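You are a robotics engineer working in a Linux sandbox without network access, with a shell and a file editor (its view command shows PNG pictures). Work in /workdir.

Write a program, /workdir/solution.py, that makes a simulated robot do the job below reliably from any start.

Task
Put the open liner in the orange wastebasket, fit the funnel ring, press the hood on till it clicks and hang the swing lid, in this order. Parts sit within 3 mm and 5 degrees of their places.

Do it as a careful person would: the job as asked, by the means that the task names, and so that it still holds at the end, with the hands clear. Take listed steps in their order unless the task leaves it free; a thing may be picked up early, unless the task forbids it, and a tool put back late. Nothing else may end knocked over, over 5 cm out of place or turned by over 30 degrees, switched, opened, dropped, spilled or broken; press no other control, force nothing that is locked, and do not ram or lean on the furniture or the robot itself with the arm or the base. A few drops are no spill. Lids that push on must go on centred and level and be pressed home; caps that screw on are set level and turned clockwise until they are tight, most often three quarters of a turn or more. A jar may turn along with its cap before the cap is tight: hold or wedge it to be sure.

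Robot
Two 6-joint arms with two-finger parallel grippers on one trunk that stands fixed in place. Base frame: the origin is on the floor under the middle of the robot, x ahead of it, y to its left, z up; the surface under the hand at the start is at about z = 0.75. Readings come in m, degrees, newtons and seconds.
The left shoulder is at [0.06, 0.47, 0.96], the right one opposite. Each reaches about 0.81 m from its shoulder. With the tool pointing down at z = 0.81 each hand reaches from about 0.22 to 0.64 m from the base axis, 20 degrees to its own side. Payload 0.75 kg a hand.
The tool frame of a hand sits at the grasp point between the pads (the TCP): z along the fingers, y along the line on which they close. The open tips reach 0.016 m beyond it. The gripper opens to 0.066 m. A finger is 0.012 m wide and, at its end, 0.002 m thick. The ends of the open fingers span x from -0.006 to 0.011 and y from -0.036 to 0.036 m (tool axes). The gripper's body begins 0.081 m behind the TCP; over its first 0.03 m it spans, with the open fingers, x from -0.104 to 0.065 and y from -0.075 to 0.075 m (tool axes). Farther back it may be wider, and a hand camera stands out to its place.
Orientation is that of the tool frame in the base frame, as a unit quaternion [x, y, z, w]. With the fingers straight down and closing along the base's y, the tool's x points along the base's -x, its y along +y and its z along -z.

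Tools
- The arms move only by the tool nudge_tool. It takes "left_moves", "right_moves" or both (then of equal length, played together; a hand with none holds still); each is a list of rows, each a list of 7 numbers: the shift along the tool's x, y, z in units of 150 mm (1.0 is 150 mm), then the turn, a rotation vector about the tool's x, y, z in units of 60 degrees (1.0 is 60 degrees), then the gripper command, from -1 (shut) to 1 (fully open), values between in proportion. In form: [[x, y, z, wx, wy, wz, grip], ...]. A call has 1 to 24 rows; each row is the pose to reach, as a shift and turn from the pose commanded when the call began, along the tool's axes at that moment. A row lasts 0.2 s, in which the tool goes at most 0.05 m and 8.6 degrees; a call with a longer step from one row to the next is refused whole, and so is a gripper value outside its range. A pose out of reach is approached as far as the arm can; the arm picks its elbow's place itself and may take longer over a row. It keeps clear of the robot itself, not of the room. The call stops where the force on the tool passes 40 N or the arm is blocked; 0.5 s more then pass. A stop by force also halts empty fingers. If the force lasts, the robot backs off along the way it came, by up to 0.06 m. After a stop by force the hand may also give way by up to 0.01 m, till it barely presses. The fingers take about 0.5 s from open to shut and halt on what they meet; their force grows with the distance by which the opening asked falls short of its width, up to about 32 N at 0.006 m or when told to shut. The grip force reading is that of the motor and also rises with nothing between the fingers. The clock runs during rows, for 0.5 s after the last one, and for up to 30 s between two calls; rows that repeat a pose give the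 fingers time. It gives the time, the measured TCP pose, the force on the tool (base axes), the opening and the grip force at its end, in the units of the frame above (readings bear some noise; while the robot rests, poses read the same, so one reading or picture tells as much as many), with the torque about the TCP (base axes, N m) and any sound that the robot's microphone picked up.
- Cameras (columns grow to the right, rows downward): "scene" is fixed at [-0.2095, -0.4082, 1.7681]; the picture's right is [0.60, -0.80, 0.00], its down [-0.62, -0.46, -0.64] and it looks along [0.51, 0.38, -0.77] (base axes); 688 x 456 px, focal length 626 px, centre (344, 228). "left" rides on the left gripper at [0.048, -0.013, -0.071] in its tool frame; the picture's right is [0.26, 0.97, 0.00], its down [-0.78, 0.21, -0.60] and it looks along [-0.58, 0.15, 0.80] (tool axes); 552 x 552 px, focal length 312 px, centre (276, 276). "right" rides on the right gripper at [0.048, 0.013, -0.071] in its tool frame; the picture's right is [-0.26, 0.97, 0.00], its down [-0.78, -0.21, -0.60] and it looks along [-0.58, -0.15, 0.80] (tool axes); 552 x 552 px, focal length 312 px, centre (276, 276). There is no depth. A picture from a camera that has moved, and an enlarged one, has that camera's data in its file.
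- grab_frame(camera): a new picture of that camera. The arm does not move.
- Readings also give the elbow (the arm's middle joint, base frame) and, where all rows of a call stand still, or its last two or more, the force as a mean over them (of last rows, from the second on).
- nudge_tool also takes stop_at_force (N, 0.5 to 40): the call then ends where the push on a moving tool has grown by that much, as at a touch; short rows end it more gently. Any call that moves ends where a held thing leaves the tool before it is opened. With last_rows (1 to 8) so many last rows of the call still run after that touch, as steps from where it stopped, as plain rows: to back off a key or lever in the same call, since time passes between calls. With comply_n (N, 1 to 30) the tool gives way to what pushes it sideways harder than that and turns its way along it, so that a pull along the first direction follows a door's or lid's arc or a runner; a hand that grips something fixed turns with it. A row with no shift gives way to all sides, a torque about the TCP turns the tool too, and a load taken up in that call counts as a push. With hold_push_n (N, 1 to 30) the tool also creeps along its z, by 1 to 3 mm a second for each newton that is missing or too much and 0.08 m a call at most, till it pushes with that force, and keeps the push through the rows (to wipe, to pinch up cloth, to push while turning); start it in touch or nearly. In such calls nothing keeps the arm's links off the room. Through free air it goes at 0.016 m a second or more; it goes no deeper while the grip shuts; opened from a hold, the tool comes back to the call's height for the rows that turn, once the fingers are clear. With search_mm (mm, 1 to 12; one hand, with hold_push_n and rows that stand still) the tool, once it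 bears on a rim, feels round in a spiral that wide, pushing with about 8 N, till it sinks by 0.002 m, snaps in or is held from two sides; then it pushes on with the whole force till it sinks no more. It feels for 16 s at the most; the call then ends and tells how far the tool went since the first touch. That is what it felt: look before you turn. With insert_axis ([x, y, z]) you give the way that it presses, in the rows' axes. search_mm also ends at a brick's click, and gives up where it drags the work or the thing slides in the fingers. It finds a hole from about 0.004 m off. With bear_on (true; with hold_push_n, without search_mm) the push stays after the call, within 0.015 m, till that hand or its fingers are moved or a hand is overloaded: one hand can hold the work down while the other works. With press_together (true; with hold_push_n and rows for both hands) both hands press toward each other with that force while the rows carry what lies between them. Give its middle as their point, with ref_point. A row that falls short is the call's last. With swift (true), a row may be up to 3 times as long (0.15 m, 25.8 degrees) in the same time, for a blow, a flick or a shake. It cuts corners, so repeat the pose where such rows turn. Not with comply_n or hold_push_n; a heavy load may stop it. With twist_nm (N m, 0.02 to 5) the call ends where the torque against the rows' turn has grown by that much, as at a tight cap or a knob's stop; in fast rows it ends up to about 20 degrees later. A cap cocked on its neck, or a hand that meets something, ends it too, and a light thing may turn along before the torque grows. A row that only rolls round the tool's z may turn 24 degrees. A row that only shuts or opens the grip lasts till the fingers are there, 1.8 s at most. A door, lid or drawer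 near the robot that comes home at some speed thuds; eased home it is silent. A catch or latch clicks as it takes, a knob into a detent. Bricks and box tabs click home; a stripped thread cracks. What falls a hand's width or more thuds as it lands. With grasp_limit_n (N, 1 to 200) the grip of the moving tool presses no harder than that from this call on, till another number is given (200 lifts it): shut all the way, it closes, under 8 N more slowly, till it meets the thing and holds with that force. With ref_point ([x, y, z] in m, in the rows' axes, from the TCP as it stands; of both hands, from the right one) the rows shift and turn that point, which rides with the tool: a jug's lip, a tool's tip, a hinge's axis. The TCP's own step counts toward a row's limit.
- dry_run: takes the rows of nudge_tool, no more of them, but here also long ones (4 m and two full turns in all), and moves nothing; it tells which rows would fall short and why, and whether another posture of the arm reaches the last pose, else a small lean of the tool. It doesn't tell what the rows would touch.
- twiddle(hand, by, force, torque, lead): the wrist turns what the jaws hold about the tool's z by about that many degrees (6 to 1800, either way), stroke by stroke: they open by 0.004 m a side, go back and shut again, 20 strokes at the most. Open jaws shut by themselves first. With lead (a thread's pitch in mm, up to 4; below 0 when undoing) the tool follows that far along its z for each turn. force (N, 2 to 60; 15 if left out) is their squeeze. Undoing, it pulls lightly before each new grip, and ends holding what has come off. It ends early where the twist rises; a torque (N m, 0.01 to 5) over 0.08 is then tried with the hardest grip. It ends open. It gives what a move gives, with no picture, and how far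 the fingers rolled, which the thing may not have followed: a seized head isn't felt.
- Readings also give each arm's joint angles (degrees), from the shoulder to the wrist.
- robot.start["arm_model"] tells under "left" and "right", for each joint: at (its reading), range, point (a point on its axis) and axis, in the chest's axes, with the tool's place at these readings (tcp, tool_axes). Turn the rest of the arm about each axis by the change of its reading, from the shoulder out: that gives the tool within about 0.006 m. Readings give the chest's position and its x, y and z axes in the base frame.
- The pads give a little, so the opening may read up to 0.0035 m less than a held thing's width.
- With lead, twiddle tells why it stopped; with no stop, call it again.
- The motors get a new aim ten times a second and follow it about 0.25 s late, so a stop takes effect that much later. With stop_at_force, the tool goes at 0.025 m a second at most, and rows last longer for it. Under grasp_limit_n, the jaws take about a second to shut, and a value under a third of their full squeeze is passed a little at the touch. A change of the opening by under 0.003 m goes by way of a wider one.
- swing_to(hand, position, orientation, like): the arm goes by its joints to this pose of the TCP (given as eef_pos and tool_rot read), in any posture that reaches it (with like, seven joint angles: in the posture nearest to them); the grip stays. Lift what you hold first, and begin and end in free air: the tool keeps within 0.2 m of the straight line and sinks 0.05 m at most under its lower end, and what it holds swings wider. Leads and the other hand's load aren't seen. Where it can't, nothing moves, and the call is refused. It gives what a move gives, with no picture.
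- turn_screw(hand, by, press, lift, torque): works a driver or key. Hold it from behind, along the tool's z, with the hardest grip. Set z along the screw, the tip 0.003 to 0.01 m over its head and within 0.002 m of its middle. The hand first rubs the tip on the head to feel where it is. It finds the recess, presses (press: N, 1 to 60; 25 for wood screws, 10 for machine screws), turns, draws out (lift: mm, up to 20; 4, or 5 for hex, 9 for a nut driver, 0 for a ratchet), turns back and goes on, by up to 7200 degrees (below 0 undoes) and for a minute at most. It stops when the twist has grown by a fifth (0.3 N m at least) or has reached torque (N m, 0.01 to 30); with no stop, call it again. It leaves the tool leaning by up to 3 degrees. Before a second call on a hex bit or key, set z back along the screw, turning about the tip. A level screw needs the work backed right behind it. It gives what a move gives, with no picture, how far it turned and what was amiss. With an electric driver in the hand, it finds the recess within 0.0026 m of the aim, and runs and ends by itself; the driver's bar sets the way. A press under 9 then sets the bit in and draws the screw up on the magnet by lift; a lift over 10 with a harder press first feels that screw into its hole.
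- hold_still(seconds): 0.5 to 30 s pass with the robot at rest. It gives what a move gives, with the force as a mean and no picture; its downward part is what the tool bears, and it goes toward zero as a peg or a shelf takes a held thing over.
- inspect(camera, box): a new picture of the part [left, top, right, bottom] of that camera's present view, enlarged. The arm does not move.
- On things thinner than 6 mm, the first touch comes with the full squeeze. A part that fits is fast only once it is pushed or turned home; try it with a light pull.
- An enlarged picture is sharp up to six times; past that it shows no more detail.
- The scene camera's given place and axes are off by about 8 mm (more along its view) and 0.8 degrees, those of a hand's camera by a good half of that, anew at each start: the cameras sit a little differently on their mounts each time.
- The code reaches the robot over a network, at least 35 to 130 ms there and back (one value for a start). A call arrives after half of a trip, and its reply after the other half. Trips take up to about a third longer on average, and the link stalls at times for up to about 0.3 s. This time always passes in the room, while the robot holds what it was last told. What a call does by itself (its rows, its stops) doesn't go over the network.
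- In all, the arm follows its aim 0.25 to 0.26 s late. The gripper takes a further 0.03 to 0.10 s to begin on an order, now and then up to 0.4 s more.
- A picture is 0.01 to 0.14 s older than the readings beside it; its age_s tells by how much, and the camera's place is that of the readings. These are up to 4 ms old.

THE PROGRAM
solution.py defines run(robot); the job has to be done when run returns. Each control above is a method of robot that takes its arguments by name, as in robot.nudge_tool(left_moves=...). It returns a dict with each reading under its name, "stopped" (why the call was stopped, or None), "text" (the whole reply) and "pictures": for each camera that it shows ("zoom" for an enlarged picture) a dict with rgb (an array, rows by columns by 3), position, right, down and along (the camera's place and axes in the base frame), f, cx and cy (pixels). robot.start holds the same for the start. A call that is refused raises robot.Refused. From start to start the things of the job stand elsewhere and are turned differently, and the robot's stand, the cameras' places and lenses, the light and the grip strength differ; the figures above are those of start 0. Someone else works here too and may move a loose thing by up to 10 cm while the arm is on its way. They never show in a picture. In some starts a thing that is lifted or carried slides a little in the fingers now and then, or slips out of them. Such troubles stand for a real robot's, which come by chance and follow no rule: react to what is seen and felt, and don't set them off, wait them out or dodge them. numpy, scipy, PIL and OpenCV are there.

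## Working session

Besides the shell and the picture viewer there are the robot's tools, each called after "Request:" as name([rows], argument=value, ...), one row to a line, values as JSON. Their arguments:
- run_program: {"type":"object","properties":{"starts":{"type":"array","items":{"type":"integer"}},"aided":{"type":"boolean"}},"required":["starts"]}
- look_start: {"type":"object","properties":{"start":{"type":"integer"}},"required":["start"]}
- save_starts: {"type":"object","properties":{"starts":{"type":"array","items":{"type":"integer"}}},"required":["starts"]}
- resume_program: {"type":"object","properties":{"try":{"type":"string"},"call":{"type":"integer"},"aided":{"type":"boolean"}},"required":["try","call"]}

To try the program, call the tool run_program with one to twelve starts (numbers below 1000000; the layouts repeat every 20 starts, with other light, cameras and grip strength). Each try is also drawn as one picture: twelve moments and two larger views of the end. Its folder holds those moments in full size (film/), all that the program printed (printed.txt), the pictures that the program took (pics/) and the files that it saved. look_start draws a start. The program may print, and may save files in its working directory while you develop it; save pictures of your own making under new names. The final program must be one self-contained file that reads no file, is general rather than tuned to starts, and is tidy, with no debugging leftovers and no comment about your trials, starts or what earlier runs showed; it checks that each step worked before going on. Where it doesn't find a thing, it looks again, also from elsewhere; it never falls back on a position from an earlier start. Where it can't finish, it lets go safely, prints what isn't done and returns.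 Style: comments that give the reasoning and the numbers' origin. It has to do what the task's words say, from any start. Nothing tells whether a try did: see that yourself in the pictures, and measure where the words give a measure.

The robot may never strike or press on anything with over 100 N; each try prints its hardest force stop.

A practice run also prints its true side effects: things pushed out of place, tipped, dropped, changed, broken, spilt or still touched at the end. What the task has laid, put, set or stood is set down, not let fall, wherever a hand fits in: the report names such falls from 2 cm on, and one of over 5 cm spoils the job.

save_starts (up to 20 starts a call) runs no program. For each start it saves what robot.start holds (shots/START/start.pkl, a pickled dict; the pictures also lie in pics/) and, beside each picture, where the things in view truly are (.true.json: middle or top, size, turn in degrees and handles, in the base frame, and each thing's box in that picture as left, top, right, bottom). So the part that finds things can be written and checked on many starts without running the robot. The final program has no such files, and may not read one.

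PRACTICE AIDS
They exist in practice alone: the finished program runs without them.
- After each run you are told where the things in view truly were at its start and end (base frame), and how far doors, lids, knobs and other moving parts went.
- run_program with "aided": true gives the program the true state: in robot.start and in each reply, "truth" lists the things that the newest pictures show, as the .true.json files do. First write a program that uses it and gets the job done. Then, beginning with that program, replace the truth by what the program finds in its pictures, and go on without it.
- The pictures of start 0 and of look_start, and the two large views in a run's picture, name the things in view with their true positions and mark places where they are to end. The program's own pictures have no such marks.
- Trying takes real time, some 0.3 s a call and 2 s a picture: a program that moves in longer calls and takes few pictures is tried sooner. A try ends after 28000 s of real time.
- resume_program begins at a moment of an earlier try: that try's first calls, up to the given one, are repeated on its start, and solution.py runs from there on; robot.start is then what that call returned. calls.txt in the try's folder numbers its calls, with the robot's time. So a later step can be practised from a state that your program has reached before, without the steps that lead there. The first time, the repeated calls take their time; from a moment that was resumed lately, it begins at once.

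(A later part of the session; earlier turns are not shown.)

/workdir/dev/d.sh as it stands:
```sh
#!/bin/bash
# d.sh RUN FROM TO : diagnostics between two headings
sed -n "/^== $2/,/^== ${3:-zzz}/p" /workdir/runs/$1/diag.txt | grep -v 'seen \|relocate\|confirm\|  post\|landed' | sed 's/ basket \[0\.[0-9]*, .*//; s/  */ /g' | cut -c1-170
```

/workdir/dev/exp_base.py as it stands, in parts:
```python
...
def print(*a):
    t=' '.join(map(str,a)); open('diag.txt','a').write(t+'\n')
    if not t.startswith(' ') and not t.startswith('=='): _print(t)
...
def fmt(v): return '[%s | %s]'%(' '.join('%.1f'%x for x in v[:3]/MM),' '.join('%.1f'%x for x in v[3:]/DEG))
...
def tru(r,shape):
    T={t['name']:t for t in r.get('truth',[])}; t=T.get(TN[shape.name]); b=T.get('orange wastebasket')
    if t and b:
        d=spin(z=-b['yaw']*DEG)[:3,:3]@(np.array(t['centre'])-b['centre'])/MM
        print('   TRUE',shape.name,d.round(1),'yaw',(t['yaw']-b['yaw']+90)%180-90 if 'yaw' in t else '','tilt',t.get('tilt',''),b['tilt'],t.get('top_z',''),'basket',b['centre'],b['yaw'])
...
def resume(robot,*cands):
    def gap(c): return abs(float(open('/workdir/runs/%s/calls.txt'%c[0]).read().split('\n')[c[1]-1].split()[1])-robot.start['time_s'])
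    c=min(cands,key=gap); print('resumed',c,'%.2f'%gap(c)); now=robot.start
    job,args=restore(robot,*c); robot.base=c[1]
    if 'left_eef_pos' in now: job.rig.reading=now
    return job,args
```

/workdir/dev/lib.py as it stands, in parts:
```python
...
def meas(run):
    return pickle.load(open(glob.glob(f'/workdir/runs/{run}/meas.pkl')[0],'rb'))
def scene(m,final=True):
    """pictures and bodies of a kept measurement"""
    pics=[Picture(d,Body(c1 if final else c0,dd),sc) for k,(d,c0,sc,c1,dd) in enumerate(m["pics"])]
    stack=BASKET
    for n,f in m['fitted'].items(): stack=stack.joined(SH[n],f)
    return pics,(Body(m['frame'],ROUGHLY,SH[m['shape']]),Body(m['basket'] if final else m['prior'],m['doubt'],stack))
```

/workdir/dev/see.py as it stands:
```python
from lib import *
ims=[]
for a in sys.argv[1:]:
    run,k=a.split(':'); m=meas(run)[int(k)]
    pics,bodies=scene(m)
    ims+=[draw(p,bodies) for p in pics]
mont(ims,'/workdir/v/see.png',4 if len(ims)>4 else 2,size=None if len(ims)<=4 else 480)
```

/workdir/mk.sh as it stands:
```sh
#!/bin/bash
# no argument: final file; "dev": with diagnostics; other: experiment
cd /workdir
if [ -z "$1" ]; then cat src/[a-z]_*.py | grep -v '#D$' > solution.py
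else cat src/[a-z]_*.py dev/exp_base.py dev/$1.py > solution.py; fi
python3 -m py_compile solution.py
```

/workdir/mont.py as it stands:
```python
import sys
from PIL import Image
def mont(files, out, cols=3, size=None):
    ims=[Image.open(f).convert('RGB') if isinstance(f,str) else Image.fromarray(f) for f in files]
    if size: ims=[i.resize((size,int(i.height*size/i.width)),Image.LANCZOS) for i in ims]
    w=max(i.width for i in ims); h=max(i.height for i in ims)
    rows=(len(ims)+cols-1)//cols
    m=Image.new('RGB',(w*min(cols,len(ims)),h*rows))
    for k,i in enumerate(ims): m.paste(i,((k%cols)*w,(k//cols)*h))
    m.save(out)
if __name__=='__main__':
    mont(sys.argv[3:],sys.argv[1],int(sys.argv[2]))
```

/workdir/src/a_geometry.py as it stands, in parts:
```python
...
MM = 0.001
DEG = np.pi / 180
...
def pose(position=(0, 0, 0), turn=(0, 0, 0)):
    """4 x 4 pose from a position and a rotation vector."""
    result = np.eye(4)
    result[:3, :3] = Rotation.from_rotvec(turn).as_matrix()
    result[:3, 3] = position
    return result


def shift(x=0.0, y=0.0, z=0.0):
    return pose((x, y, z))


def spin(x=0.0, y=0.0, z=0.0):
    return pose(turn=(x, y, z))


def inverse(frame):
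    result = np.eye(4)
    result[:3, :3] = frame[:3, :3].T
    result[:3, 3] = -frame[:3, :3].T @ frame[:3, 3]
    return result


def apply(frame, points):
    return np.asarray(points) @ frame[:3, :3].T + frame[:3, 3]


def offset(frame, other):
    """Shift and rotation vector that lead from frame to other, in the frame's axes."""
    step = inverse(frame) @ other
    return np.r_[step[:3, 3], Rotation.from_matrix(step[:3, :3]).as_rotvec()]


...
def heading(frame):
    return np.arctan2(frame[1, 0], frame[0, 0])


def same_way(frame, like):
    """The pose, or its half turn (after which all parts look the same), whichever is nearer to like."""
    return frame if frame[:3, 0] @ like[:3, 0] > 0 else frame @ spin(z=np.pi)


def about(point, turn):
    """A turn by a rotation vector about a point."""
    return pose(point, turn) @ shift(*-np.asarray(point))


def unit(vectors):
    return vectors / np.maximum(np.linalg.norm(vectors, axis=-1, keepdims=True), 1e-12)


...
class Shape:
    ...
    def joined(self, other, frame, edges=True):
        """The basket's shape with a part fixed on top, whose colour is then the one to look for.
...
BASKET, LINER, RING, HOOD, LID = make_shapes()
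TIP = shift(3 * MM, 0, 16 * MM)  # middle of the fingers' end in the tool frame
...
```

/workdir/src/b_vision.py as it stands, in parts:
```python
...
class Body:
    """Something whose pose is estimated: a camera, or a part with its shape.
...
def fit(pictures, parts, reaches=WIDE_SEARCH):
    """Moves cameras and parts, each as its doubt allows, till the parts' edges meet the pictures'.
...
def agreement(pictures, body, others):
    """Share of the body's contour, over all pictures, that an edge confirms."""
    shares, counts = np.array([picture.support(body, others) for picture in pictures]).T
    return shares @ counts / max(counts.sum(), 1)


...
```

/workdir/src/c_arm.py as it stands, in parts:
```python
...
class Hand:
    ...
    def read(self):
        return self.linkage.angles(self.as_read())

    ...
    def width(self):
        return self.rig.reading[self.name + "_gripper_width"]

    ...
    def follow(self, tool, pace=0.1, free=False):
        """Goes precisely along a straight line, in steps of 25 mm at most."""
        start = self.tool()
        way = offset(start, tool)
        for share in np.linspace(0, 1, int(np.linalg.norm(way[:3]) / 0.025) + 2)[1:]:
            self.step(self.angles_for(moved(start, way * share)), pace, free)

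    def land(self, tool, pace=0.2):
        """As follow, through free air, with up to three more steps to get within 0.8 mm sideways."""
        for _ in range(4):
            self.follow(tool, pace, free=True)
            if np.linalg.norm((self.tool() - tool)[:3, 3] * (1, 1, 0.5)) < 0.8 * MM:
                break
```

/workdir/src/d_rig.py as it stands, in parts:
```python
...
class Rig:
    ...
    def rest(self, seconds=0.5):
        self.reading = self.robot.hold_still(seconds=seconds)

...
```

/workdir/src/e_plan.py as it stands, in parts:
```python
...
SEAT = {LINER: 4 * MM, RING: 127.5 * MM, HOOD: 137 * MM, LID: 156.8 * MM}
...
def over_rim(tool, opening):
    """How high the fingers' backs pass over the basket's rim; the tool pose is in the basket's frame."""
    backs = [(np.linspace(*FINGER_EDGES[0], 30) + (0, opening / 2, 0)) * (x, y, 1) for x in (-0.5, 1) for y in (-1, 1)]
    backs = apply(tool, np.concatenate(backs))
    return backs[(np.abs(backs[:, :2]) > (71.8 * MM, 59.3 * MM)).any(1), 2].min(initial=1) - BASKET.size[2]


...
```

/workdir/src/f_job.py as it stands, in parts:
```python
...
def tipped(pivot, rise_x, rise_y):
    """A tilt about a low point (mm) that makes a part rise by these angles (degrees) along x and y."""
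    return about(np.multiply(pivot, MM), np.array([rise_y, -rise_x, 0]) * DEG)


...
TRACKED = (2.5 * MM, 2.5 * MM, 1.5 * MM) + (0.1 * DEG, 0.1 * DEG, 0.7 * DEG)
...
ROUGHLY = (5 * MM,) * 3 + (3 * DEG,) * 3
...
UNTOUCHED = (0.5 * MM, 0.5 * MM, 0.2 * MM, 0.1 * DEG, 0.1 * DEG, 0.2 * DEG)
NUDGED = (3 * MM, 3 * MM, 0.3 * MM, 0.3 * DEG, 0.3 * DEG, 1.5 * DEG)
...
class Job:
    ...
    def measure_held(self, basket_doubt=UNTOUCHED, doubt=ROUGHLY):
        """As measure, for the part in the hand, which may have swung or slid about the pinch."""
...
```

```bash
cd /workdir; cat > dev/exp12.py <<'E'
def T(job,shape,label):
    job.rig.rest(); print('  --',label); tru(job.rig.reading,shape)
def ring_release(job,pre,post,rise):
    hand,plan=job.plan.hand,job.plan
    T(job,RING,'start')
    tool=hand.tool(); lower=-np.sign(tool[2,1]); out=unit(tool[:3,1]*lower*(1,1,0)); axis=np.cross(out,(0,0,1))
    print('  slant %.1f'%(np.arcsin(abs(tool[2,1]))/DEG), 'tip', (apply(inverse(job.basket)@tool@TIP,(0,0,0))/MM).round(1))
    if pre:
        hand.follow(about(apply(tool@TIP,(0,0,-plan.pinch.slant*0.4*MM)),axis*pre*DEG)@tool); T(job,RING,'pre')
    hand.grip(hand.width()+7*MM); T(job,RING,'open')
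    tool=hand.tool()
    if post:
        edge=apply(tool@TIP,(0,lower*hand.width()/2,-0.016))
        hand.follow(shift(z=2*MM)@about(edge,axis*post*DEG)@tool); T(job,RING,'post')
    way=out*np.cos(rise*DEG)+np.array([0,0,np.sin(rise*DEG)])
    tool=hand.tool()
    for d in (8,16,26):
        hand.follow(shift(*way*d*MM)@tool); T(job,RING,'out %d'%d)
def liner_release(job):
    hand,plan=job.plan.hand,job.plan
    T(job,LINER,'start')
    grip=inverse(job.in_hand); pinch=apply(grip@TIP,(0,0,-5*MM))
    across=np.array([plan.pinch.closing==0,plan.pinch.closing==90,0]); out=unit(pinch*across)
    tilt=np.arcsin(grip[2,1]*np.sign(grip[:3,1]@out))
    for slant in np.arange(3,16,3)*DEG:
        g=about(pinch,np.cross(out,(0,0,1))*(slant-tilt))@grip
        if over_rim(shift(z=SEAT[LINER])@g,5*MM)>4*MM: break
    print('  tilt %.1f slant %.1f over %.1f'%(tilt/DEG,slant/DEG,over_rim(shift(z=SEAT[LINER])@g,5*MM)/MM),(pinch/MM).round(1))
    held=hand.tool()@job.in_hand
    job.in_hand=inverse(g)
    x,y=-out[:2]; low=tipped((58*x,44.3*y,0),-1.5*x,-1.5*y)
    for k in range(4):
        seat=same_way(job.seat(LINER,job.basket),held)
        hand.land(seat@low@inverse(job.in_hand))
        held=job.measure_held(NUDGED if k==0 else UNTOUCHED,TRACKED)
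        miss=offset(same_way(job.seat(LINER,job.basket),held)@low,held); print('  miss',fmt(miss))
        if np.abs(miss[:2]).max()<1.2*MM*(1+k/4): break
    seat=same_way(job.seat(LINER,job.basket),held)
    hand.follow(shift(z=-2*MM)@seat@inverse(job.in_hand)); T(job,LINER,'pressed')
    hand.grip(hand.width()+3*MM); T(job,LINER,'open')
    closing=hand.tool()[:3,1]; way=unit((0,0,1)-closing*closing[2])
    hand.follow(shift(*0.024*way)@hand.tool()); T(job,LINER,'out')
def main(robot):
    job,_=resume(robot,('027_start124',74),('027_start124',134),('027_start113',90),('027_start122',131),('027_start120',141),('027_start124',564),('026_start119',156))
    if job.plan.shape is RING: ring_release(job,7,10,35)
    else: liner_release(job)
E
./mk.sh exp12
```

```text
(no output)
```

Request:
resume_program(try="027_start124", call=74, aided=true)

```text
start 124: the program ran to its end; ended at 188 s after 23 calls; force stops 0; side effects: none; picture: runs/028_start124/film.png
truly, at the start (base frame, m): open liner middle [0.37, 0.105, 0.808]; funnel ring middle [0.366, -0.226, 0.762], turned 178.0 degrees; swing lid middle [0.341, 0.304, 0.772], turned 94.0 degrees; basket hood middle [0.383, -0.398, 0.778], turned -19.0 degrees; orange wastebasket middle [0.433, -0.065, 0.825], turned 178.0 degrees; sponge middle [0.65, -0.44, 0.766]
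truly, at the end (base frame, m): open liner middle [0.431, -0.058, 0.812]; funnel ring middle [0.366, -0.226, 0.762], turned 178.0 degrees; swing lid middle [0.341, 0.304, 0.772], turned 94.0 degrees; basket hood middle [0.383, -0.398, 0.778], turned -19.0 degrees; orange wastebasket middle [0.432, -0.063, 0.825], turned 177.0 degrees; paper cup middle [0.67, 0.02, 0.806], turned -90.0 degrees; spare bin bag middle [0.612, 0.176, 0.757]; empty can middle [0.76, 0.11, 0.807], turned -90.0 degrees; cleaning cloth middle [0.75, -0.182, 0.753], its own corners [[0.612, -0.062, 0.753], [0.63, -0.318, 0.753], [0.887, -0.302, 0.754], [0.871, -0.044, 0.755]], 100% lying open
resumed ('027_start124', 74) 0.00
cpu 2
```

Request:
resume_program(try="027_start122", call=131, aided=true)

```text
start 122: the program ran to its end; ended at 265 s after 13 calls; force stops 0; side effects: bin ring is still touched; picture: runs/029_start122/film.png
truly, at the start (base frame, m): open liner middle [0.37, 0.155, 0.808]; funnel ring middle [0.405, -0.25, 0.762], turned -119.0 degrees; swing lid middle [0.414, 0.287, 0.772], turned -8.0 degrees; basket hood middle [0.412, -0.466, 0.778], turned 66.0 degrees; orange wastebasket middle [0.445, -0.03, 0.825], turned -90.0 degrees; spare bin bag middle [0.612, 0.226, 0.757]; paper cup middle [0.67, 0.07, 0.806], turned -90.0 degrees
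truly, at the end (base frame, m): open liner middle [0.445, -0.028, 0.812]; funnel ring middle [0.427, -0.032, 0.905], turned -89.0 degrees; swing lid middle [0.414, 0.287, 0.772], turned -8.0 degrees; basket hood middle [0.412, -0.466, 0.778], turned 66.0 degrees; orange wastebasket middle [0.445, -0.03, 0.825], turned -90.0 degrees; paper cup middle [0.67, 0.07, 0.806], turned -90.0 degrees; spare bin bag middle [0.612, 0.226, 0.757]; lid middle [0.86, 0.08, 0.96], turned -90.0 degrees; cleaning cloth middle [0.75, -0.132, 0.753], its own corners [[0.612, -0.012, 0.753], [0.629, -0.268, 0.753], [0.887, -0.252, 0.754], [0.871, 0.005, 0.755]], 100% lying open; empty can middle [0.76, 0.16, 0.807], turned -90.0 degrees
truly, parts that move: spray bottle trigger turns from 0 (shut) to 20 (open) degrees: -0 at the start, -0 to -0 on the way, -0 at the end
resumed ('027_start122', 131) 0.00
cpu 1
```

```bash
cd /workdir; for r in $(ls runs | tail -2); do echo $r; cat runs/$r/diag.txt | grep -v 'tint\| fit' | cut -c1-150; done
```

```text
028_start124
resumed ('027_start124', 74) 0.00
  -- start
   TRUE liner [-0.1  3.  -9. ] yaw  tilt  0 0.895 basket [0.433, -0.065, 0.825] 178.0
  tilt -17.3 slant 3.0 over 6.5 [-38.8  44.6 124.9]
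  in hand [-8.1 -10.9 -0.1 | -3.1 2.9 -7.9] at [4.6 -0.5 -0.5 | 1.5 0.0 0.3] 0.0014
   TRUE liner [ -2.9  -3.1 -11. ] yaw  tilt  0 0.893 basket [0.433, -0.065, 0.825] 178.0
  miss [4.6 -0.5 -1.7 | 0.0 0.0 0.3]
  in hand [-7.2 -11.0 -1.8 | -3.2 2.8 -7.8] at [0.9 -0.4 0.0 | 1.5 -0.1 -0.2] 0.0014
   TRUE liner [ 1.1 -3.  -9. ] yaw  tilt  0 0.895 basket [0.433, -0.065, 0.825] 178.0
  miss [0.9 -0.4 -1.1 | 0.0 -0.1 -0.1]
  -- pressed
   TRUE liner [  2.1  -2.9 -10. ] yaw  tilt  0 0.894 basket [0.433, -0.064, 0.825] 178.0
  -- open
   TRUE liner [  1.1  -4.  -12. ] yaw  tilt  1 0.889 basket [0.432, -0.063, 0.826] 178.0
  -- out
   TRUE liner [  1.3  -4.9 -13. ] yaw  tilt  0 0.886 basket [0.432, -0.063, 0.825] 177.0
cpu 2
029_start122
resumed ('027_start122', 131) 0.00
  -- start
   TRUE funnel ring [ 1.  2. 73.] yaw 0.0 tilt 8 0  basket [0.445, -0.03, 0.825] -90.0
  slant 40.0 tip [  0.8  42.7 154.5]
  -- pre
   TRUE funnel ring [ 1.  3. 76.] yaw 0.0 tilt 10 0  basket [0.445, -0.03, 0.825] -90.0
  -- open
   TRUE funnel ring [ 2.  5. 74.] yaw 0.0 tilt 6 0  basket [0.445, -0.03, 0.825] -90.0
  -- post
   TRUE funnel ring [ 1.  4. 74.] yaw -1.0 tilt 8 0  basket [0.445, -0.03, 0.825] -90.0
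  -- out 8
   TRUE funnel ring [ 2. -3. 75.] yaw 0.0 tilt 9 0  basket [0.445, -0.03, 0.825] -90.0
  -- out 16
   TRUE funnel ring [  2. -11.  78.] yaw 0.0 tilt 12 0  basket [0.445, -0.03, 0.825] -90.0
  -- out 26
   TRUE funnel ring [  2. -18.  80.] yaw 1.0 tilt 14 0  basket [0.445, -0.03, 0.825] -90.0
cpu 1
```

```bash
cd /workdir; python3 - <<'E'
s=open('dev/exp12.py').read()
s=s.replace("def main(","""def ring2(job):
    hand,plan=job.plan.hand,job.plan
    tool=hand.tool(); s=np.arcsin(abs(tool[2,1])); w=hand.width()
    for k in range(6):
        hand.grip(w+7*MM*(k+1)); T(job,RING,'open %d'%k)
        hand.follow(shift(z=(k+1)*(3.5*np.sin(s)+1)*MM)@tool); T(job,RING,'up %.1f'%((hand.tool()-tool)[2,3]/MM))
    hand.follow(shift(z=0.02)@hand.tool()); T(job,RING,'out')
def liner0(job):
    hand=job.plan.hand
    T(job,LINER,'start'); hand.grip(hand.width()+2.5*MM); T(job,LINER,'open %s'%hand.width())
    closing=hand.tool()[:3,1]; way=unit((0,0,1)-closing*closing[2]); tool=hand.tool()
    for d in (6,12,24,39):
        hand.follow(shift(*d*MM*way)@tool); T(job,LINER,'out %d'%d)
def main(""").replace("ring_release(job,7,10,35)","ring2(job)").replace("else: liner_release(job)","else: liner0(job)")
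open('dev/exp12.py','w').write(s)
E
./mk.sh exp12
```

```text
(no output)
```

Request:
resume_program(try="027_start122", call=131, aided=true)

```text
start 122: the program ran to its end; ended at 279 s after 26 calls; force stops 0; side effects: none; picture: runs/030_start122/film.png
truly, at the start (base frame, m): open liner middle [0.37, 0.155, 0.808]; funnel ring middle [0.405, -0.25, 0.762], turned -119.0 degrees; swing lid middle [0.414, 0.287, 0.772], turned -8.0 degrees; basket hood middle [0.412, -0.466, 0.778], turned 66.0 degrees; orange wastebasket middle [0.445, -0.03, 0.825], turned -90.0 degrees; spare bin bag middle [0.612, 0.226, 0.757]; paper cup middle [0.67, 0.07, 0.806], turned -90.0 degrees
truly, at the end (base frame, m): open liner middle [0.444, -0.029, 0.813]; funnel ring middle [0.447, -0.031, 0.89], turned -90.0 degrees; swing lid middle [0.414, 0.287, 0.772], turned -8.0 degrees; basket hood middle [0.412, -0.466, 0.778], turned 66.0 degrees; orange wastebasket middle [0.445, -0.03, 0.825], turned -90.0 degrees; paper cup middle [0.67, 0.07, 0.806], turned -90.0 degrees; spare bin bag middle [0.612, 0.226, 0.757]; lid middle [0.86, 0.08, 0.96], turned -90.0 degrees; cleaning cloth middle [0.75, -0.132, 0.753], its own corners [[0.612, -0.012, 0.753], [0.629, -0.268, 0.753], [0.887, -0.252, 0.754], [0.871, 0.005, 0.755]], 100% lying open; empty can middle [0.76, 0.16, 0.807], turned -90.0 degrees
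resumed ('027_start122', 131) 0.00
cpu 1
```

```bash
cd /workdir; for r in $(ls runs | tail -1); do echo $r; cat runs/$r/diag.txt | grep -v 'tint\| fit' | cut -c1-75; done
```

```text
030_start122
resumed ('027_start122', 131) 0.00
  -- open 0
   TRUE funnel ring [ 1.  5. 71.] yaw 0.0 tilt 3 0  basket [0.445, -0.03, 0
  -- up 3.1
   TRUE funnel ring [ 1.  6. 73.] yaw 0.0 tilt 5 0  basket [0.445, -0.03, 0
  -- open 1
   TRUE funnel ring [ 1.  4. 70.] yaw 0.0 tilt 3 0  basket [0.445, -0.03, 0
  -- up 4.9
   TRUE funnel ring [ 1.  3. 71.] yaw 0.0 tilt 5 0  basket [0.445, -0.03, 0
  -- open 2
   TRUE funnel ring [ 1.  2. 70.] yaw 0.0 tilt 5 0  basket [0.445, -0.03, 0
  -- up 7.4
   TRUE funnel ring [ 1.  2. 71.] yaw 0.0 tilt 6 0  basket [0.445, -0.03, 0
  -- open 3
   TRUE funnel ring [ 1.  3. 68.] yaw 0.0 tilt 2 0  basket [0.445, -0.03, 0
  -- up 12.4
   TRUE funnel ring [ 0.  3. 71.] yaw 0.0 tilt 5 0  basket [0.445, -0.03, 0
  -- open 4
   TRUE funnel ring [ 1.  3. 68.] yaw 0.0 tilt 2 0  basket [0.445, -0.03, 0
  -- up 14.7
   TRUE funnel ring [ 1.  3. 69.] yaw 0.0 tilt 3 0  basket [0.445, -0.03, 0
  -- open 5
   TRUE funnel ring [ 1.  2. 65.] yaw 0.0 tilt 0 0  basket [0.445, -0.03, 0
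  -- up 21.9
   TRUE funnel ring [ 1.  2. 65.] yaw 0.0 tilt 0 0  basket [0.445, -0.03, 0
  -- out
   TRUE funnel ring [ 1.  2. 65.] yaw 0.0 tilt 0 0  basket [0.445, -0.03, 0
cpu 1
```

Request:
resume_program(try="027_start124", call=134, aided=true)

```text
start 124: the program ran to its end; ended at 271 s after 11 calls; force stops 0; side effects: none; picture: runs/031_start124/film.png
truly, at the start (base frame, m): open liner middle [0.37, 0.105, 0.808]; funnel ring middle [0.366, -0.226, 0.762], turned 178.0 degrees; swing lid middle [0.341, 0.304, 0.772], turned 94.0 degrees; basket hood middle [0.383, -0.398, 0.778], turned -19.0 degrees; orange wastebasket middle [0.433, -0.065, 0.825], turned 178.0 degrees; sponge middle [0.65, -0.44, 0.766]
truly, at the end (base frame, m): open liner middle [0.432, -0.059, 0.812]; desk bin top [0.433, -0.064, 0.754], turned 178.0 degrees; funnel ring middle [0.366, -0.226, 0.762], turned 178.0 degrees; swing lid middle [0.341, 0.304, 0.772], turned 94.0 degrees; basket hood middle [0.383, -0.398, 0.778], turned -19.0 degrees; orange wastebasket middle [0.433, -0.064, 0.825], turned 178.0 degrees; paper cup middle [0.67, 0.02, 0.806], turned -90.0 degrees; spare bin bag middle [0.612, 0.176, 0.757]; cleaning cloth middle [0.75, -0.182, 0.753], its own corners [[0.612, -0.062, 0.753], [0.63, -0.318, 0.753], [0.887, -0.302, 0.754], [0.871, -0.044, 0.755]], 100% lying open
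resumed ('027_start124', 134) 0.00
cpu 1
```

```bash
cd /workdir; for r in $(ls runs | tail -1); do echo $r; cat runs/$r/diag.txt | grep -v 'tint\| fit' | cut -c1-120; done
```

```text
031_start124
resumed ('027_start124', 134) 0.00
  -- start
   TRUE liner [ 0.1 -3.  -9. ] yaw  tilt  0 0.893 basket [0.433, -0.064, 0.825] 178.0
  -- open 0.003
   TRUE liner [  1.2  -5.  -13. ] yaw  tilt  0 0.886 basket [0.433, -0.064, 0.825] 178.0
  -- out 6
   TRUE liner [  1.2  -5.  -13. ] yaw  tilt  0 0.886 basket [0.433, -0.064, 0.825] 178.0
  -- out 12
   TRUE liner [  1.2  -5.  -13. ] yaw  tilt  0 0.886 basket [0.433, -0.064, 0.825] 178.0
  -- out 24
   TRUE liner [  1.2  -5.  -13. ] yaw  tilt  0 0.886 basket [0.433, -0.064, 0.825] 178.0
  -- out 39
   TRUE liner [  1.2  -5.  -13. ] yaw  tilt  0 0.886 basket [0.433, -0.064, 0.825] 178.0
cpu 1
```

```bash
cd /workdir; sed -i 's/else: liner0(job)/else: liner_release(job)/' dev/exp12.py; ./mk.sh exp12; for r in 027_start121 027_start122 027_start120 026_start118 026_start119 026_start115; do dev/d.sh $r liner funnel | grep -B5 -A4 '@ .* release' | grep 'in hand\|TRUE' | tail -3 | cut -c1-120; done
```

```text
 in hand [15.5 2.1 -10.7 | 1.0 -5.7 0.2] at [-0.5 -1.4 6.0 | -0.2 -2.8 0.2] 0.0015
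 TRUE liner [-3.6 0. -6. ] yaw tilt 0 0.897
 in hand [5.9 22.9 -12.6 | 8.7 0.7 1.1] at [-0.1 -0.0 5.9 | 3.1 0.3 -0.6] 0.0013
 TRUE liner [ 0. 3. -6.] yaw tilt 0 0.895
 in hand [7.0 7.2 -2.1 | 3.2 -0.5 1.8] at [0.9 -0.0 6.4 | 3.1 0.0 -0.0] 0.0016
 TRUE liner [-1. 3. -6.] yaw tilt 0 0.896
 in hand [-5.7 -8.7 -1.6 | -7.2 0.1 5.7] at [1.4 1.0 10.4 | -3.1 -0.1 0.4] 0.0015
 TRUE liner [-3.1 -3.9 -4. ] yaw tilt 0 0.898
 in hand [1.9 4.2 -6.4 | 2.7 0.2 1.5] at [-0.1 -1.5 5.5 | 2.9 0.1 -0.3] 0.0015
 TRUE liner [ 1. 4.4 -7. ] yaw tilt 0 0.894
 in hand [19.2 -19.1 -2.5 | -5.8 1.6 -2.1] at [0.5 0.4 15.8 | -3.0 0.1 0.3] 0.0014
 TRUE liner [-0. -4.1 3. ] yaw tilt 0 0.905
```

Request:
resume_program(try="027_start124", call=134, aided=true)

```text
start 124: the program ran to its end; ended at 289 s after 24 calls; force stops 0; side effects: none; picture: runs/032_start124/film.png
truly, at the start (base frame, m): open liner middle [0.37, 0.105, 0.808]; funnel ring middle [0.366, -0.226, 0.762], turned 178.0 degrees; swing lid middle [0.341, 0.304, 0.772], turned 94.0 degrees; basket hood middle [0.383, -0.398, 0.778], turned -19.0 degrees; orange wastebasket middle [0.433, -0.065, 0.825], turned 178.0 degrees; sponge middle [0.65, -0.44, 0.766]
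truly, at the end (base frame, m): open liner middle [0.433, -0.07, 0.812]; desk bin top [0.433, -0.064, 0.754], turned 178.0 degrees; funnel ring middle [0.366, -0.226, 0.762], turned 178.0 degrees; swing lid middle [0.341, 0.304, 0.772], turned 94.0 degrees; basket hood middle [0.383, -0.398, 0.778], turned -19.0 degrees; orange wastebasket middle [0.433, -0.064, 0.825], turned 178.0 degrees; paper cup middle [0.67, 0.02, 0.806], turned -90.0 degrees; spare bin bag middle [0.612, 0.176, 0.757]; cleaning cloth middle [0.75, -0.182, 0.753], its own corners [[0.612, -0.062, 0.753], [0.63, -0.318, 0.753], [0.887, -0.302, 0.754], [0.871, -0.044, 0.755]], 100% lying open; empty can middle [0.76, 0.11, 0.807], turned -90.0 degrees
resumed ('027_start124', 134) 0.00
cpu 1
```

```bash
cd /workdir; for r in $(ls runs | tail -1); do echo $r; cat runs/$r/diag.txt | grep -v 'tint\| fit' | cut -c1-120; done
```

```text
032_start124
resumed ('027_start124', 134) 0.00
  -- start
   TRUE liner [ 0.1 -3.  -9. ] yaw  tilt  0 0.893 basket [0.433, -0.064, 0.825] 178.0
  tilt -4.0 slant 12.0 over 6.2 [ 46.9  47.8 124.5]
  in hand [7.0 -25.6 12.3 | -11.9 -1.4 1.3] at [0.3 3.2 0.7 | 1.7 -0.1 -0.4] 0.0012
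   TRUE liner [ -1.1   3.  -11. ] yaw  tilt  0 0.89 basket [0.433, -0.064, 0.825] 178.0
  miss [0.3 3.2 -0.5 | 0.2 -0.1 -0.4]
  in hand [7.3 -25.7 11.9 | -12.2 -1.2 1.4] at [-0.5 -0.1 2.4 | 1.1 0.3 0.1] 0.0012
   TRUE liner [ -2.   -0.1 -10. ] yaw  tilt  0 0.893 basket [0.433, -0.064, 0.825] 178.0
  miss [-0.5 -0.1 1.2 | -0.4 0.3 0.1]
  -- pressed
   TRUE liner [ -2.1   3.9 -13. ] yaw  tilt  0 0.887 basket [0.433, -0.064, 0.825] 178.0
  -- open
   TRUE liner [ -0.2   5.  -12. ] yaw  tilt  0 0.888 basket [0.433, -0.064, 0.825] 178.0
  -- out
   TRUE liner [ -0.2   6.  -13. ] yaw  tilt  0 0.886 basket [0.433, -0.064, 0.825] 178.0
cpu 1
```

```bash
cd /workdir/dev; python3 -c "
from lib import *
for r in ('027_start124','027_start120'): print([(k,m['shape'][0]+('h' if m['held'] else ''),m['call']) for k,m in enumerate(meas(r))])"; ./d.sh 027_start124 funnel | grep -A3 '@ .* inspect' | grep 'fit\|sits' | cut -c1-140; python3 see.py 027_start124:19 027_start124:23
```

```text
[(0, 'lh', 43), (1, 'lh', 52), (2, 'lh', 60), (3, 'lh', 75), (4, 'l', 85), (5, 'lh', 114), (6, 'lh', 122), (7, 'lh', 135), (8, 'l', 145), (9, 'lh', 177), (10, 'lh', 186), (11, 'lh', 195), (12, 'lh', 207), (13, 'lh', 215), (14, 'lh', 221), (15, 'l', 231), (16, 'fh', 262), (17, 'fh', 272), (18, 'fh', 282), (19, 'f', 292), (20, 'fh', 328), (21, 'fh', 340), (22, 'fh', 348), (23, 'f', 358), (24, 'f', 380), (25, 'f', 405), (26, 'fh', 443), (27, 'f', 466), (28, 'f', 491), (29, 'f', 517), (30, 'fh', 547), (31, 'fh', 557), (32, 'fh', 565), (33, 'f', 575), (34, 'f', 600), (35, 'f', 626), (36, 'f', 651), (37, 'f', 677)]
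[(0, 'lh', 42), (1, 'lh', 50), (2, 'lh', 64), (3, 'lh', 73), (4, 'lh', 80), (5, 'l', 90), (6, 'fh', 122), (7, 'fh', 134), (8, 'fh', 142), (9, 'f', 152), (10, 'f', 174), (11, 'f', 200), (12, 'f', 225), (13, 'f', 250), (14, 'fh', 289), (15, 'f', 312), (16, 'fh', 340), (17, 'fh', 349), (18, 'fh', 358), (19, 'f', 368), (20, 'f', 393), (21, 'fh', 424), (22, 'f', 447), (23, 'f', 472)]
 fit 3 of 1 0.77/448 0.83/178 0.73/417 0.94/158 cam [0.4 0.9 -0.2 | 0.1 0.0 -0.0] basket [-0.6 0.6 0.0 | 0.1 0.1 -0.2]
 sits [-1.8 -2.0 4.2 | 0.2 -0.2 -0.3]
 fit 5 of 4 0.43/436 0.46/272 0.59/392 0.60/225 cam [-0.5 -0.1 2.6 | 0.1 -0.3 0.1] basket [-1.7 9.1 -0.0 | -1.1 -0.1 -0.5]
 sits [-1.6 0.5 3.3 | 8.6 0.2 -0.3]
 fit 1 of 1 0.99/449 0.43/162 0.99/450 0.73/168 cam [-0.2 0.7 -0.8 | -0.1 -0.0 -0.1] basket [0.9 5.0 -0.0 | 0.2 -0.0 -0.2]
 sits [-2.0 0.9 6.2 | 2.5 -0.3 0.3]
 fit 1 of 1 0.98/450 0.72/170 0.98/449 0.70/179 cam [-0.2 -1.3 1.7 | -0.4 -0.2 -0.1] basket [0.4 3.5 0.1 | 1.5 -0.0 -0.2]
 sits [-0.6 -0.5 6.5 | 1.0 -0.2 -0.3]
 fit 1 of 1 0.99/415 0.97/239 0.99/401 0.75/216 cam [-0.5 1.6 -0.7 | 0.0 0.4 0.1] basket [0.8 -2.3 -0.0 | 0.0 -0.0 -1.3]
 sits [-4.2 6.1 2.5 | 4.9 3.7 0.1]
 fit 1 of 1 0.98/402 0.76/207 0.99/413 0.97/237 cam [0.5 -1.0 -1.1 | -0.2 0.3 0.3] basket [0.5 -1.5 -0.0 | -0.0 -0.1 -0.3]
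 sits [-4.1 6.1 2.2 | 4.3 3.5 0.2]
 fit 1 of 1 0.99/408 0.98/241 0.98/427 0.76/201 cam [2.1 1.7 1.2 | -0.1 0.2 -0.4] basket [0.0 -1.1 -0.0 | -0.0 -0.1 0.4]
 sits [-4.2 5.7 1.5 | 4.0 3.8 -0.1]
 fit 1 of 1 0.78/430 0.92/239 0.82/403 0.65/176 cam [0.4 -0.6 0.1 | 0.1 0.1 -0.1] basket [1.1 -1.9 0.1 | -0.4 0.2 0.4]
 sits [-5.3 13.7 7.6 | 10.8 4.6 -0.2]
 fit 1 of 1 0.84/378 0.76/164 0.74/370 0.74/233 cam [-0.2 -0.5 0.6 | 0.2 -0.0 0.0] basket [-0.7 0.0 0.0 | 0.2 0.0 0.2]
 sits [-4.7 6.2 2.9 | 7.2 5.3 -0.3]
 fit 1 of 1 0.70/366 0.81/236 0.86/355 0.69/169 cam [0.5 -0.6 0.0 | -0.1 0.1 -0.2] basket [0.3 0.4 -0.0 | -0.0 -0.1 -0.4]
 sits [-5.4 5.8 1.9 | 5.8 5.0 0.0]
 fit 1 of 1 0.87/354 0.65/168 0.76/364 0.79/236 cam [-0.0 0.5 -0.0 | 0.1 -0.0 -0.1] basket [0.7 0.4 -0.0 | -0.0 -0.1 -0.0]
 sits [-5.5 5.7 1.8 | 5.7 5.1 0.0]
 fit 1 of 1 0.73/364 0.84/237 0.86/376 0.64/169 cam [0.5 -0.4 0.1 | -0.1 0.1 -0.2] basket [0.1 -0.2 -0.0 | 0.0 0.0 0.0]
 sits [-5.3 5.7 1.7 | 5.8 5.1 -0.0]
```

View /workdir/v/see.png

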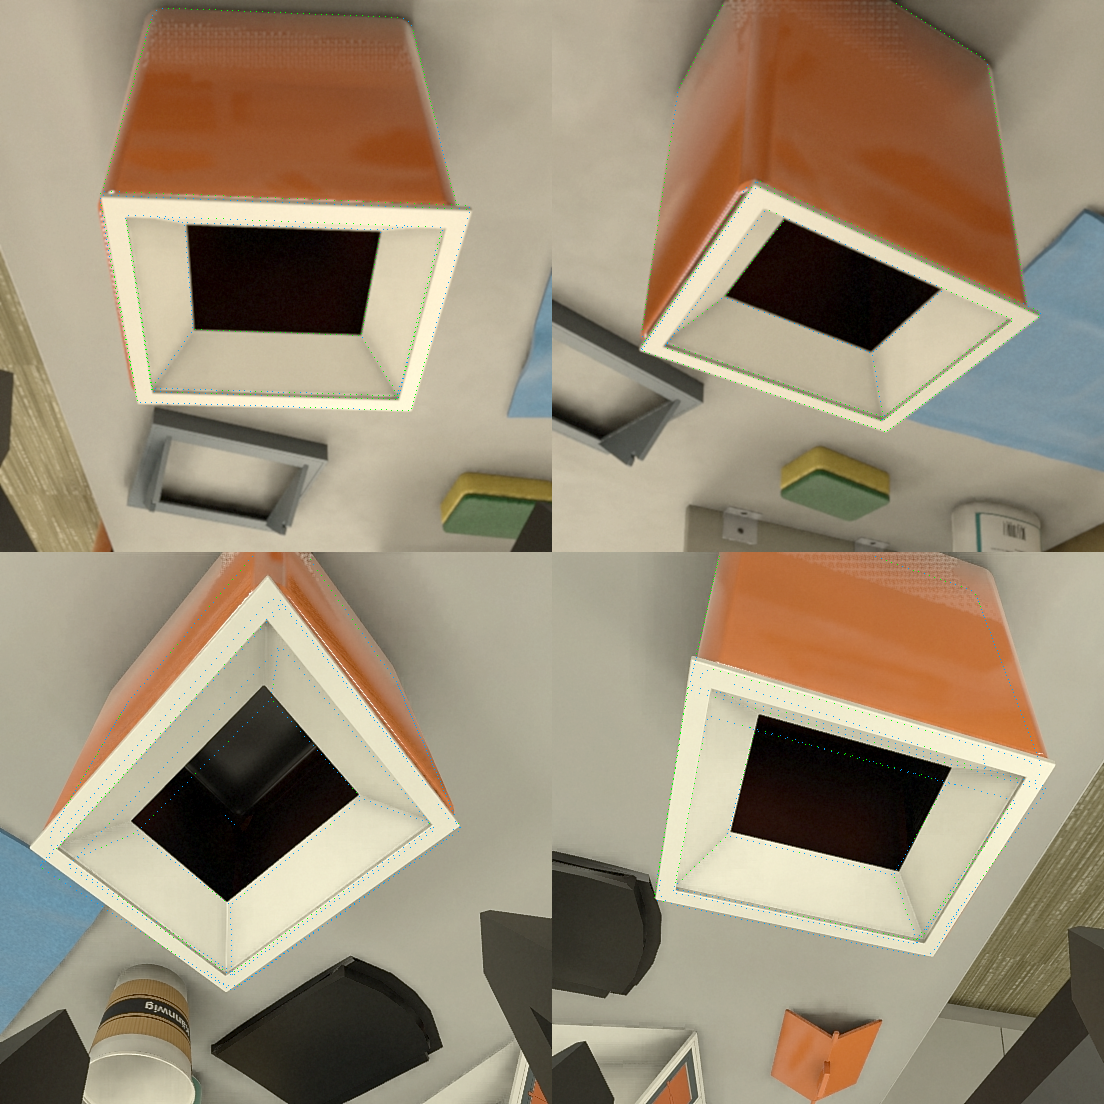

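```bash
cd /workdir/dev; cat > t_flat.py <<'E'
from lib import *
from multiprocessing import Pool
def one(a):
    r,k=a; m=meas(r)[k]
    T={t['name']:t for t in m['truth']}; t=T.get('funnel ring'); b=T.get('orange wastebasket')
    if not t or not b: return ''
    d=spin(z=-b['yaw']*DEG)[:3,:3]@(np.array(t['centre'])-b['centre'])/MM
    if np.cos(heading(m['prior'])-b['yaw']*DEG)<0: d[:2]*=-1
    out='%s:%d true %s t%d |'%(r[4:],k,(d-(0,0,65)).round(1),t['tilt'])
    for name,doubt in (('flat',NUDGED),('free',ROUGHLY)):
        pics,(a,s)=scene(m,False)
        s.shape=BASKET.joined(LINER,m['fitted']['liner'],False)
        a=Body(m['prior']@shift(z=SEAT[RING]),doubt,RING); fit(pics,[a,s])
        o=offset(s.pose@shift(z=SEAT[RING]+.0125),same_way(a.pose,s.pose)@shift(z=.0125))
        out+=' %s %.2f %.2f %s'%(name,agreement(pics,a,[a,s]),agreement(pics,s,[a,s]),fmt(o))
    return out
if __name__=='__main__':
    todo=[(r,k) for r in ['027_start124','027_start120','027_start121','027_start122','027_start113','026_start115','026_start118','026_start119','024_start107','024_start112'] for k,m in enumerate(meas(r)) if m['shape']=='funnel ring' and not m['held']]
    with Pool(2) as P:
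        for o in P.map(one,todo): print(o)
E
time OMP_NUM_THREADS=1 python3 t_flat.py | sed 's/  */ /g'
```

```text
start124:19 true [-3.1 1.9 0. ] t0 | flat 0.74 0.82 [-2.4 -0.4 0.6 | 0.6 0.2 0.1] free 0.75 0.88 [-1.9 -2.0 4.2 | 0.2 -0.2 -0.3]
start124:23 true [-2. -0.1 0. ] t0 | flat 0.55 0.38 [-0.0 7.0 0.5 | 0.8 -0.3 0.4] free 0.48 0.40 [-0.0 12.1 1.2 | 7.4 0.5 -0.5]
start124:24 true [-3. -0.1 0. ] t0 | flat 0.88 0.60 [-2.6 -1.1 0.5 | 1.7 0.2 -0.4] free 0.99 0.58 [-2.1 0.4 6.2 | 2.5 -0.3 0.3]
start124:25 true [-0.9 -2. 1. ] t0 | flat 0.87 0.65 [-1.3 -3.8 0.6 | 0.3 0.3 -1.3] free 0.98 0.71 [-0.6 -0.7 6.5 | 1.0 -0.2 -0.3]
start124:27 true [-3.1 3.9 1. ] t6 | flat 0.75 0.85 [-4.5 4.8 0.5 | 3.6 2.2 0.7] free 0.99 0.87 [-3.4 5.1 2.4 | 4.9 3.7 0.1]
start124:28 true [-3.1 3.9 1. ] t6 | flat 0.83 0.86 [-4.3 5.0 0.5 | 3.2 2.1 0.7] free 0.99 0.87 [-3.3 5.1 2.1 | 4.3 3.5 0.2]
start124:29 true [-4.1 3.9 1. ] t5 | flat 0.85 0.83 [-4.0 4.9 0.6 | 3.2 2.1 0.5] free 0.99 0.88 [-3.3 4.8 1.5 | 4.0 3.8 -0.1]
start124:33 true [-4.2 11.9 7. ] t12 | flat 0.25 0.60 [-3.9 3.3 1.0 | 0.5 0.8 0.5] free 0.80 0.81 [-4.3 11.3 7.3 | 10.8 4.6 -0.2]
start124:34 true [-4.1 4.9 3. ] t9 | flat 0.36 0.74 [-2.9 5.5 1.3 | 0.4 1.2 -0.0] free 0.79 0.75 [-3.6 4.6 2.7 | 7.2 5.3 -0.3]
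start124:35 true [-4.1 4.9 1. ] t8 | flat 0.40 0.72 [-2.9 4.8 1.0 | 0.4 1.3 -0.3] free 0.78 0.76 [-4.4 4.6 1.8 | 5.8 5.0 0.0]
start124:36 true [-5.1 3.9 1. ] t8 | flat 0.39 0.77 [-2.8 4.6 0.9 | 0.5 1.4 -0.0] free 0.81 0.73 [-4.4 4.4 1.6 | 5.7 5.1 0.0]
start124:37 true [-5.1 4.9 1. ] t8 | flat 0.39 0.75 [-2.9 4.7 1.1 | 0.3 1.3 -0.2] free 0.79 0.75 [-4.2 4.4 1.6 | 5.8 5.1 -0.0]
start120:9 true [-3. 9. 6.] t5 | flat 0.53 0.61 [-3.9 7.8 1.0 | 1.9 0.8 0.1] free 0.84 0.87 [-1.8 8.8 6.5 | 5.1 0.1 -0.3]
start120:10 true [-4. 3. 2.] t4 | flat 0.63 0.84 [-3.7 4.0 1.3 | 2.0 1.5 0.8] free 0.82 0.92 [-2.6 4.1 2.9 | 3.5 2.2 0.3]
start120:11 true [-4. 3. 2.] t4 | flat 0.65 0.82 [-3.4 4.1 1.1 | 1.9 1.8 0.7] free 0.81 0.93 [-2.6 4.1 2.5 | 3.3 2.4 0.3]
start120:12 true [-4. 4. 2.] t1 | flat 0.83 0.88 [-3.0 3.4 1.3 | 1.0 -0.1 0.6] free 0.86 0.91 [-1.7 3.4 3.4 | 1.6 0.2 0.1]
start120:13 true [-2. 4. 2.] t1 | flat 0.82 0.88 [-1.9 3.7 1.4 | 1.0 0.0 0.6] free 0.87 0.92 [-0.9 3.7 3.5 | 1.8 0.1 0.0]
start120:15 true [3.1 3.9 1. ] t4 | flat 0.72 0.82 [3.3 4.3 0.3 | 1.5 -2.2 0.2] free 0.75 0.81 [3.0 4.1 0.5 | 2.2 -2.7 0.3]
start120:19 true [ 9. -1.3 6. ] t4 | flat 0.58 0.71 [9.4 -0.8 0.7 | -0.1 -2.4 -0.4] free 0.77 0.82 [8.4 -0.4 6.5 | -0.5 -4.4 -0.0]
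start120:20 true [ 2. -1.1 6. ] t4 | flat 0.60 0.76 [2.2 -1.5 0.8 | -0.2 -2.0 -0.0] free 0.81 0.83 [0.8 -1.0 6.0 | -0.5 -4.4 0.7]
start120:22 true [ 3.8 -3.2 1. ] t1 | flat 0.61 0.91 [3.0 -1.6 -0.2 | -0.4 0.2 -0.2] free 0.64 0.62 [1.5 -2.0 -2.8 | 0.4 -0.7 -0.1]
start120:23 true [-0.2 -3. 0. ] t0 | flat 0.76 0.81 [-0.6 -1.7 0.0 | -0.5 -0.0 -0.2] free 0.71 0.68 [0.0 -2.0 -3.0 | 0.2 0.7 -0.0]
start121:8 true [-0.8 4.2 5. ] t5 | flat 0.55 0.72 [-0.2 4.8 0.9 | 2.2 0.2 0.6] free 0.94 0.92 [0.9 4.6 6.2 | 4.6 -0.2 -0.0]
start121:9 true [-1.1 1.9 0. ] t0 | flat 0.92 0.92 [0.6 2.3 0.2 | 0.2 -0.1 0.4] free 0.92 0.91 [0.7 2.3 1.0 | 0.2 -0.1 0.4]
start121:10 true [0. 0. 0.] t0 | flat 0.94 0.94 [0.8 -0.6 0.2 | 0.1 -0.0 -0.1] free 0.94 0.91 [0.9 -0.6 0.9 | 0.1 -0.1 -0.1]
start122:8 true [-2. 10. 6.] t5 | flat 0.44 0.73 [-4.8 1.9 -0.3 | 1.0 0.6 -1.7] free 0.81 0.76 [-1.2 9.6 5.6 | 4.9 -0.1 -0.4]
start122:9 true [-2. 0. 0.] t0 | flat 0.82 0.79 [0.1 1.0 0.4 | 0.2 0.1 -0.6] free 0.82 0.82 [0.6 1.1 1.7 | 0.4 0.0 -0.8]
start113:26 true [-0. -0. 0.] t0 | flat 0.86 0.77 [-0.6 -0.5 -0.1 | -0.3 -0.0 -0.8] free 0.83 0.78 [-0.7 -0.5 0.2 | -0.4 -0.0 -0.8]
start115:10 true [-2.9 -0.7 0. ] t0 | flat 0.88 0.87 [-2.8 -0.7 0.2 | 0.3 0.4 -0.1] free 0.87 0.86 [-2.8 -0.9 1.2 | 0.1 0.4 -0.2]
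start115:11 true [1. 0.2 0. ] t0 | flat 0.88 0.86 [0.5 -0.8 0.2 | 0.2 0.3 -0.1] free 0.88 0.83 [0.8 -1.6 1.7 | 0.1 0.3 -0.6]
start118:8 true [ 0.5 -1.9 0. ] t0 | flat 0.81 0.85 [0.9 -2.2 0.3 | -0.0 0.5 0.2] free 0.80 0.80 [1.2 -2.5 1.4 | -0.0 0.6 0.2]
start118:9 true [-0.3 1. 0. ] t0 | flat 0.80 0.86 [1.2 -0.2 0.1 | 0.3 0.6 -0.3] free 0.80 0.83 [1.4 -0.2 1.4 | 0.3 0.7 -0.0]
start119:8 true [-6.3 -3.6 5. ] t4 | flat 0.79 0.71 [-6.5 -4.4 1.2 | -0.5 2.6 1.0] free 0.83 0.90 [-6.0 -3.2 5.3 | -1.1 4.2 0.4]
start119:9 true [-3.2 -3.9 3. ] t5 | flat 0.60 0.81 [-4.1 -3.5 1.0 | -1.4 1.4 1.2] free 0.86 0.90 [-3.4 -3.1 3.1 | -2.8 4.3 0.0]
start119:10 true [-3.2 -3.9 2. ] t4 | flat 0.79 0.86 [-3.5 -2.7 0.5 | -1.7 1.4 0.5] free 0.90 0.84 [-3.7 -2.5 2.2 | -2.5 2.5 -0.0]
start119:11 true [-3.6 -1.9 2. ] t1 | flat 0.88 0.89 [-2.5 -1.4 0.4 | -0.3 1.0 1.0] free 0.88 0.87 [-2.5 -1.3 2.3 | -0.4 1.1 1.0]
start119:12 true [-1.7 -1.5 1. ] t1 | flat 0.89 0.94 [-1.0 -0.8 0.1 | -0.3 0.8 0.8] free 0.89 0.93 [-1.0 -0.5 1.9 | -0.4 0.8 1.0]
start107:13 true [ 3. -0.1 0. ] t0 | flat 0.74 0.97 [2.9 0.4 -0.2 | -0.5 0.1 0.3] free 0.80 0.98 [3.0 0.3 -0.4 | -0.6 0.4 0.2]
start107:14 true [-1. 0. 0.] t0 | flat 0.81 0.96 [-0.9 0.4 -0.3 | -0.4 0.3 -0.3] free 0.80 0.97 [-1.0 0.2 -0.6 | -0.5 0.4 -0.3]
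start112:12 true [3.7 3.4 1. ] t3 | flat 0.74 0.90 [3.7 3.1 0.2 | 2.1 -1.0 0.0] free 0.84 0.89 [3.9 3.1 0.5 | 2.8 -1.5 -0.2]
start112:13 true [2.7 3.5 1. ] t4 | flat 0.62 0.85 [3.8 3.7 0.3 | 2.2 -1.4 0.4] free 0.82 0.84 [4.2 3.7 1.1 | 3.4 -2.3 0.2]
start112:14 true [3.7 3.4 1. ] t3 | flat 0.73 0.89 [3.8 3.0 0.2 | 2.0 -1.0 -0.0] free 0.85 0.85 [4.0 2.9 0.6 | 2.8 -1.5 -0.3]
start112:15 true [3.6 3.4 1. ] t4 | flat 0.64 0.88 [3.8 3.9 0.4 | 2.1 -1.4 0.5] free 0.83 0.88 [4.2 3.7 0.9 | 3.2 -2.1 0.1]
start112:16 true [3.6 3.4 1. ] t3 | flat 0.68 0.88 [3.8 3.2 0.3 | 2.1 -1.2 0.0] free 0.83 0.87 [4.1 3.1 0.6 | 3.1 -1.7 -0.2]
start112:17 true [2.7 3.6 1. ] t2 | flat 0.85 0.80 [3.6 2.8 0.2 | 2.0 -1.1 -0.1] free 0.85 0.78 [3.7 2.7 0.4 | 2.5 -1.5 -0.3]
start112:18 true [2.7 3.6 1. ] t3 | flat 0.65 0.85 [3.8 3.3 0.2 | 2.0 -1.1 0.1] free 0.85 0.79 [4.1 3.0 0.7 | 3.2 -1.8 -0.3]
start112:19 true [3.6 3.5 1. ] t2 | flat 0.85 0.79 [3.5 2.7 0.2 | 1.8 -0.9 -0.1] free 0.82 0.84 [4.0 3.5 1.0 | 2.0 -1.0 0.1]
start112:20 true [3.6 3.5 1. ] t2 | flat 0.86 0.78 [3.6 2.7 0.1 | 1.8 -0.8 -0.1] free 0.84 0.82 [4.0 3.3 1.1 | 1.8 -0.8 0.1]
start112:21 true [3.6 3.5 1. ] t4 | flat 0.64 0.85 [4.1 4.0 0.4 | 2.1 -1.4 0.6] free 0.84 0.85 [4.3 3.7 0.9 | 3.4 -2.2 0.2]
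start112:22 true [3.6 3.5 1. ] t4 | flat 0.66 0.84 [3.9 3.5 0.3 | 2.2 -1.4 0.2] free 0.84 0.86 [4.3 3.3 0.7 | 3.5 -1.9 -0.1]
start112:23 true [4.7 4.4 1. ] t6 | flat 0.41 0.77 [4.4 5.0 0.8 | 1.8 -1.4 1.3] free 0.83 0.86 [4.7 4.2 1.2 | 5.1 -3.5 0.3]
start112:24 true [3.5 3.5 1. ] t2 | flat 0.87 0.79 [3.8 2.6 0.3 | 1.8 -0.8 -0.1] free 0.85 0.83 [4.2 3.2 1.3 | 2.0 -0.8 0.1]
start112:25 true [2.5 3.7 1. ] t3 | flat 0.70 0.88 [4.0 3.2 0.3 | 2.1 -1.0 0.2] free 0.83 0.84 [4.1 3.0 0.7 | 3.1 -1.5 -0.2]
start112:26 true [3.5 3.5 1. ] t2 | flat 0.87 0.78 [3.6 2.5 0.3 | 1.6 -0.6 -0.0] free 0.86 0.77 [3.7 2.4 0.8 | 2.0 -0.8 -0.2]
start112:27 true [3.4 2.6 1. ] t2 | flat 0.87 0.83 [3.7 2.6 0.2 | 1.7 -0.7 0.0] free 0.84 0.87 [4.1 3.3 1.0 | 1.7 -0.6 0.2]
real	0m34.436s
user	1m3.720s
sys	0m2.543s
```

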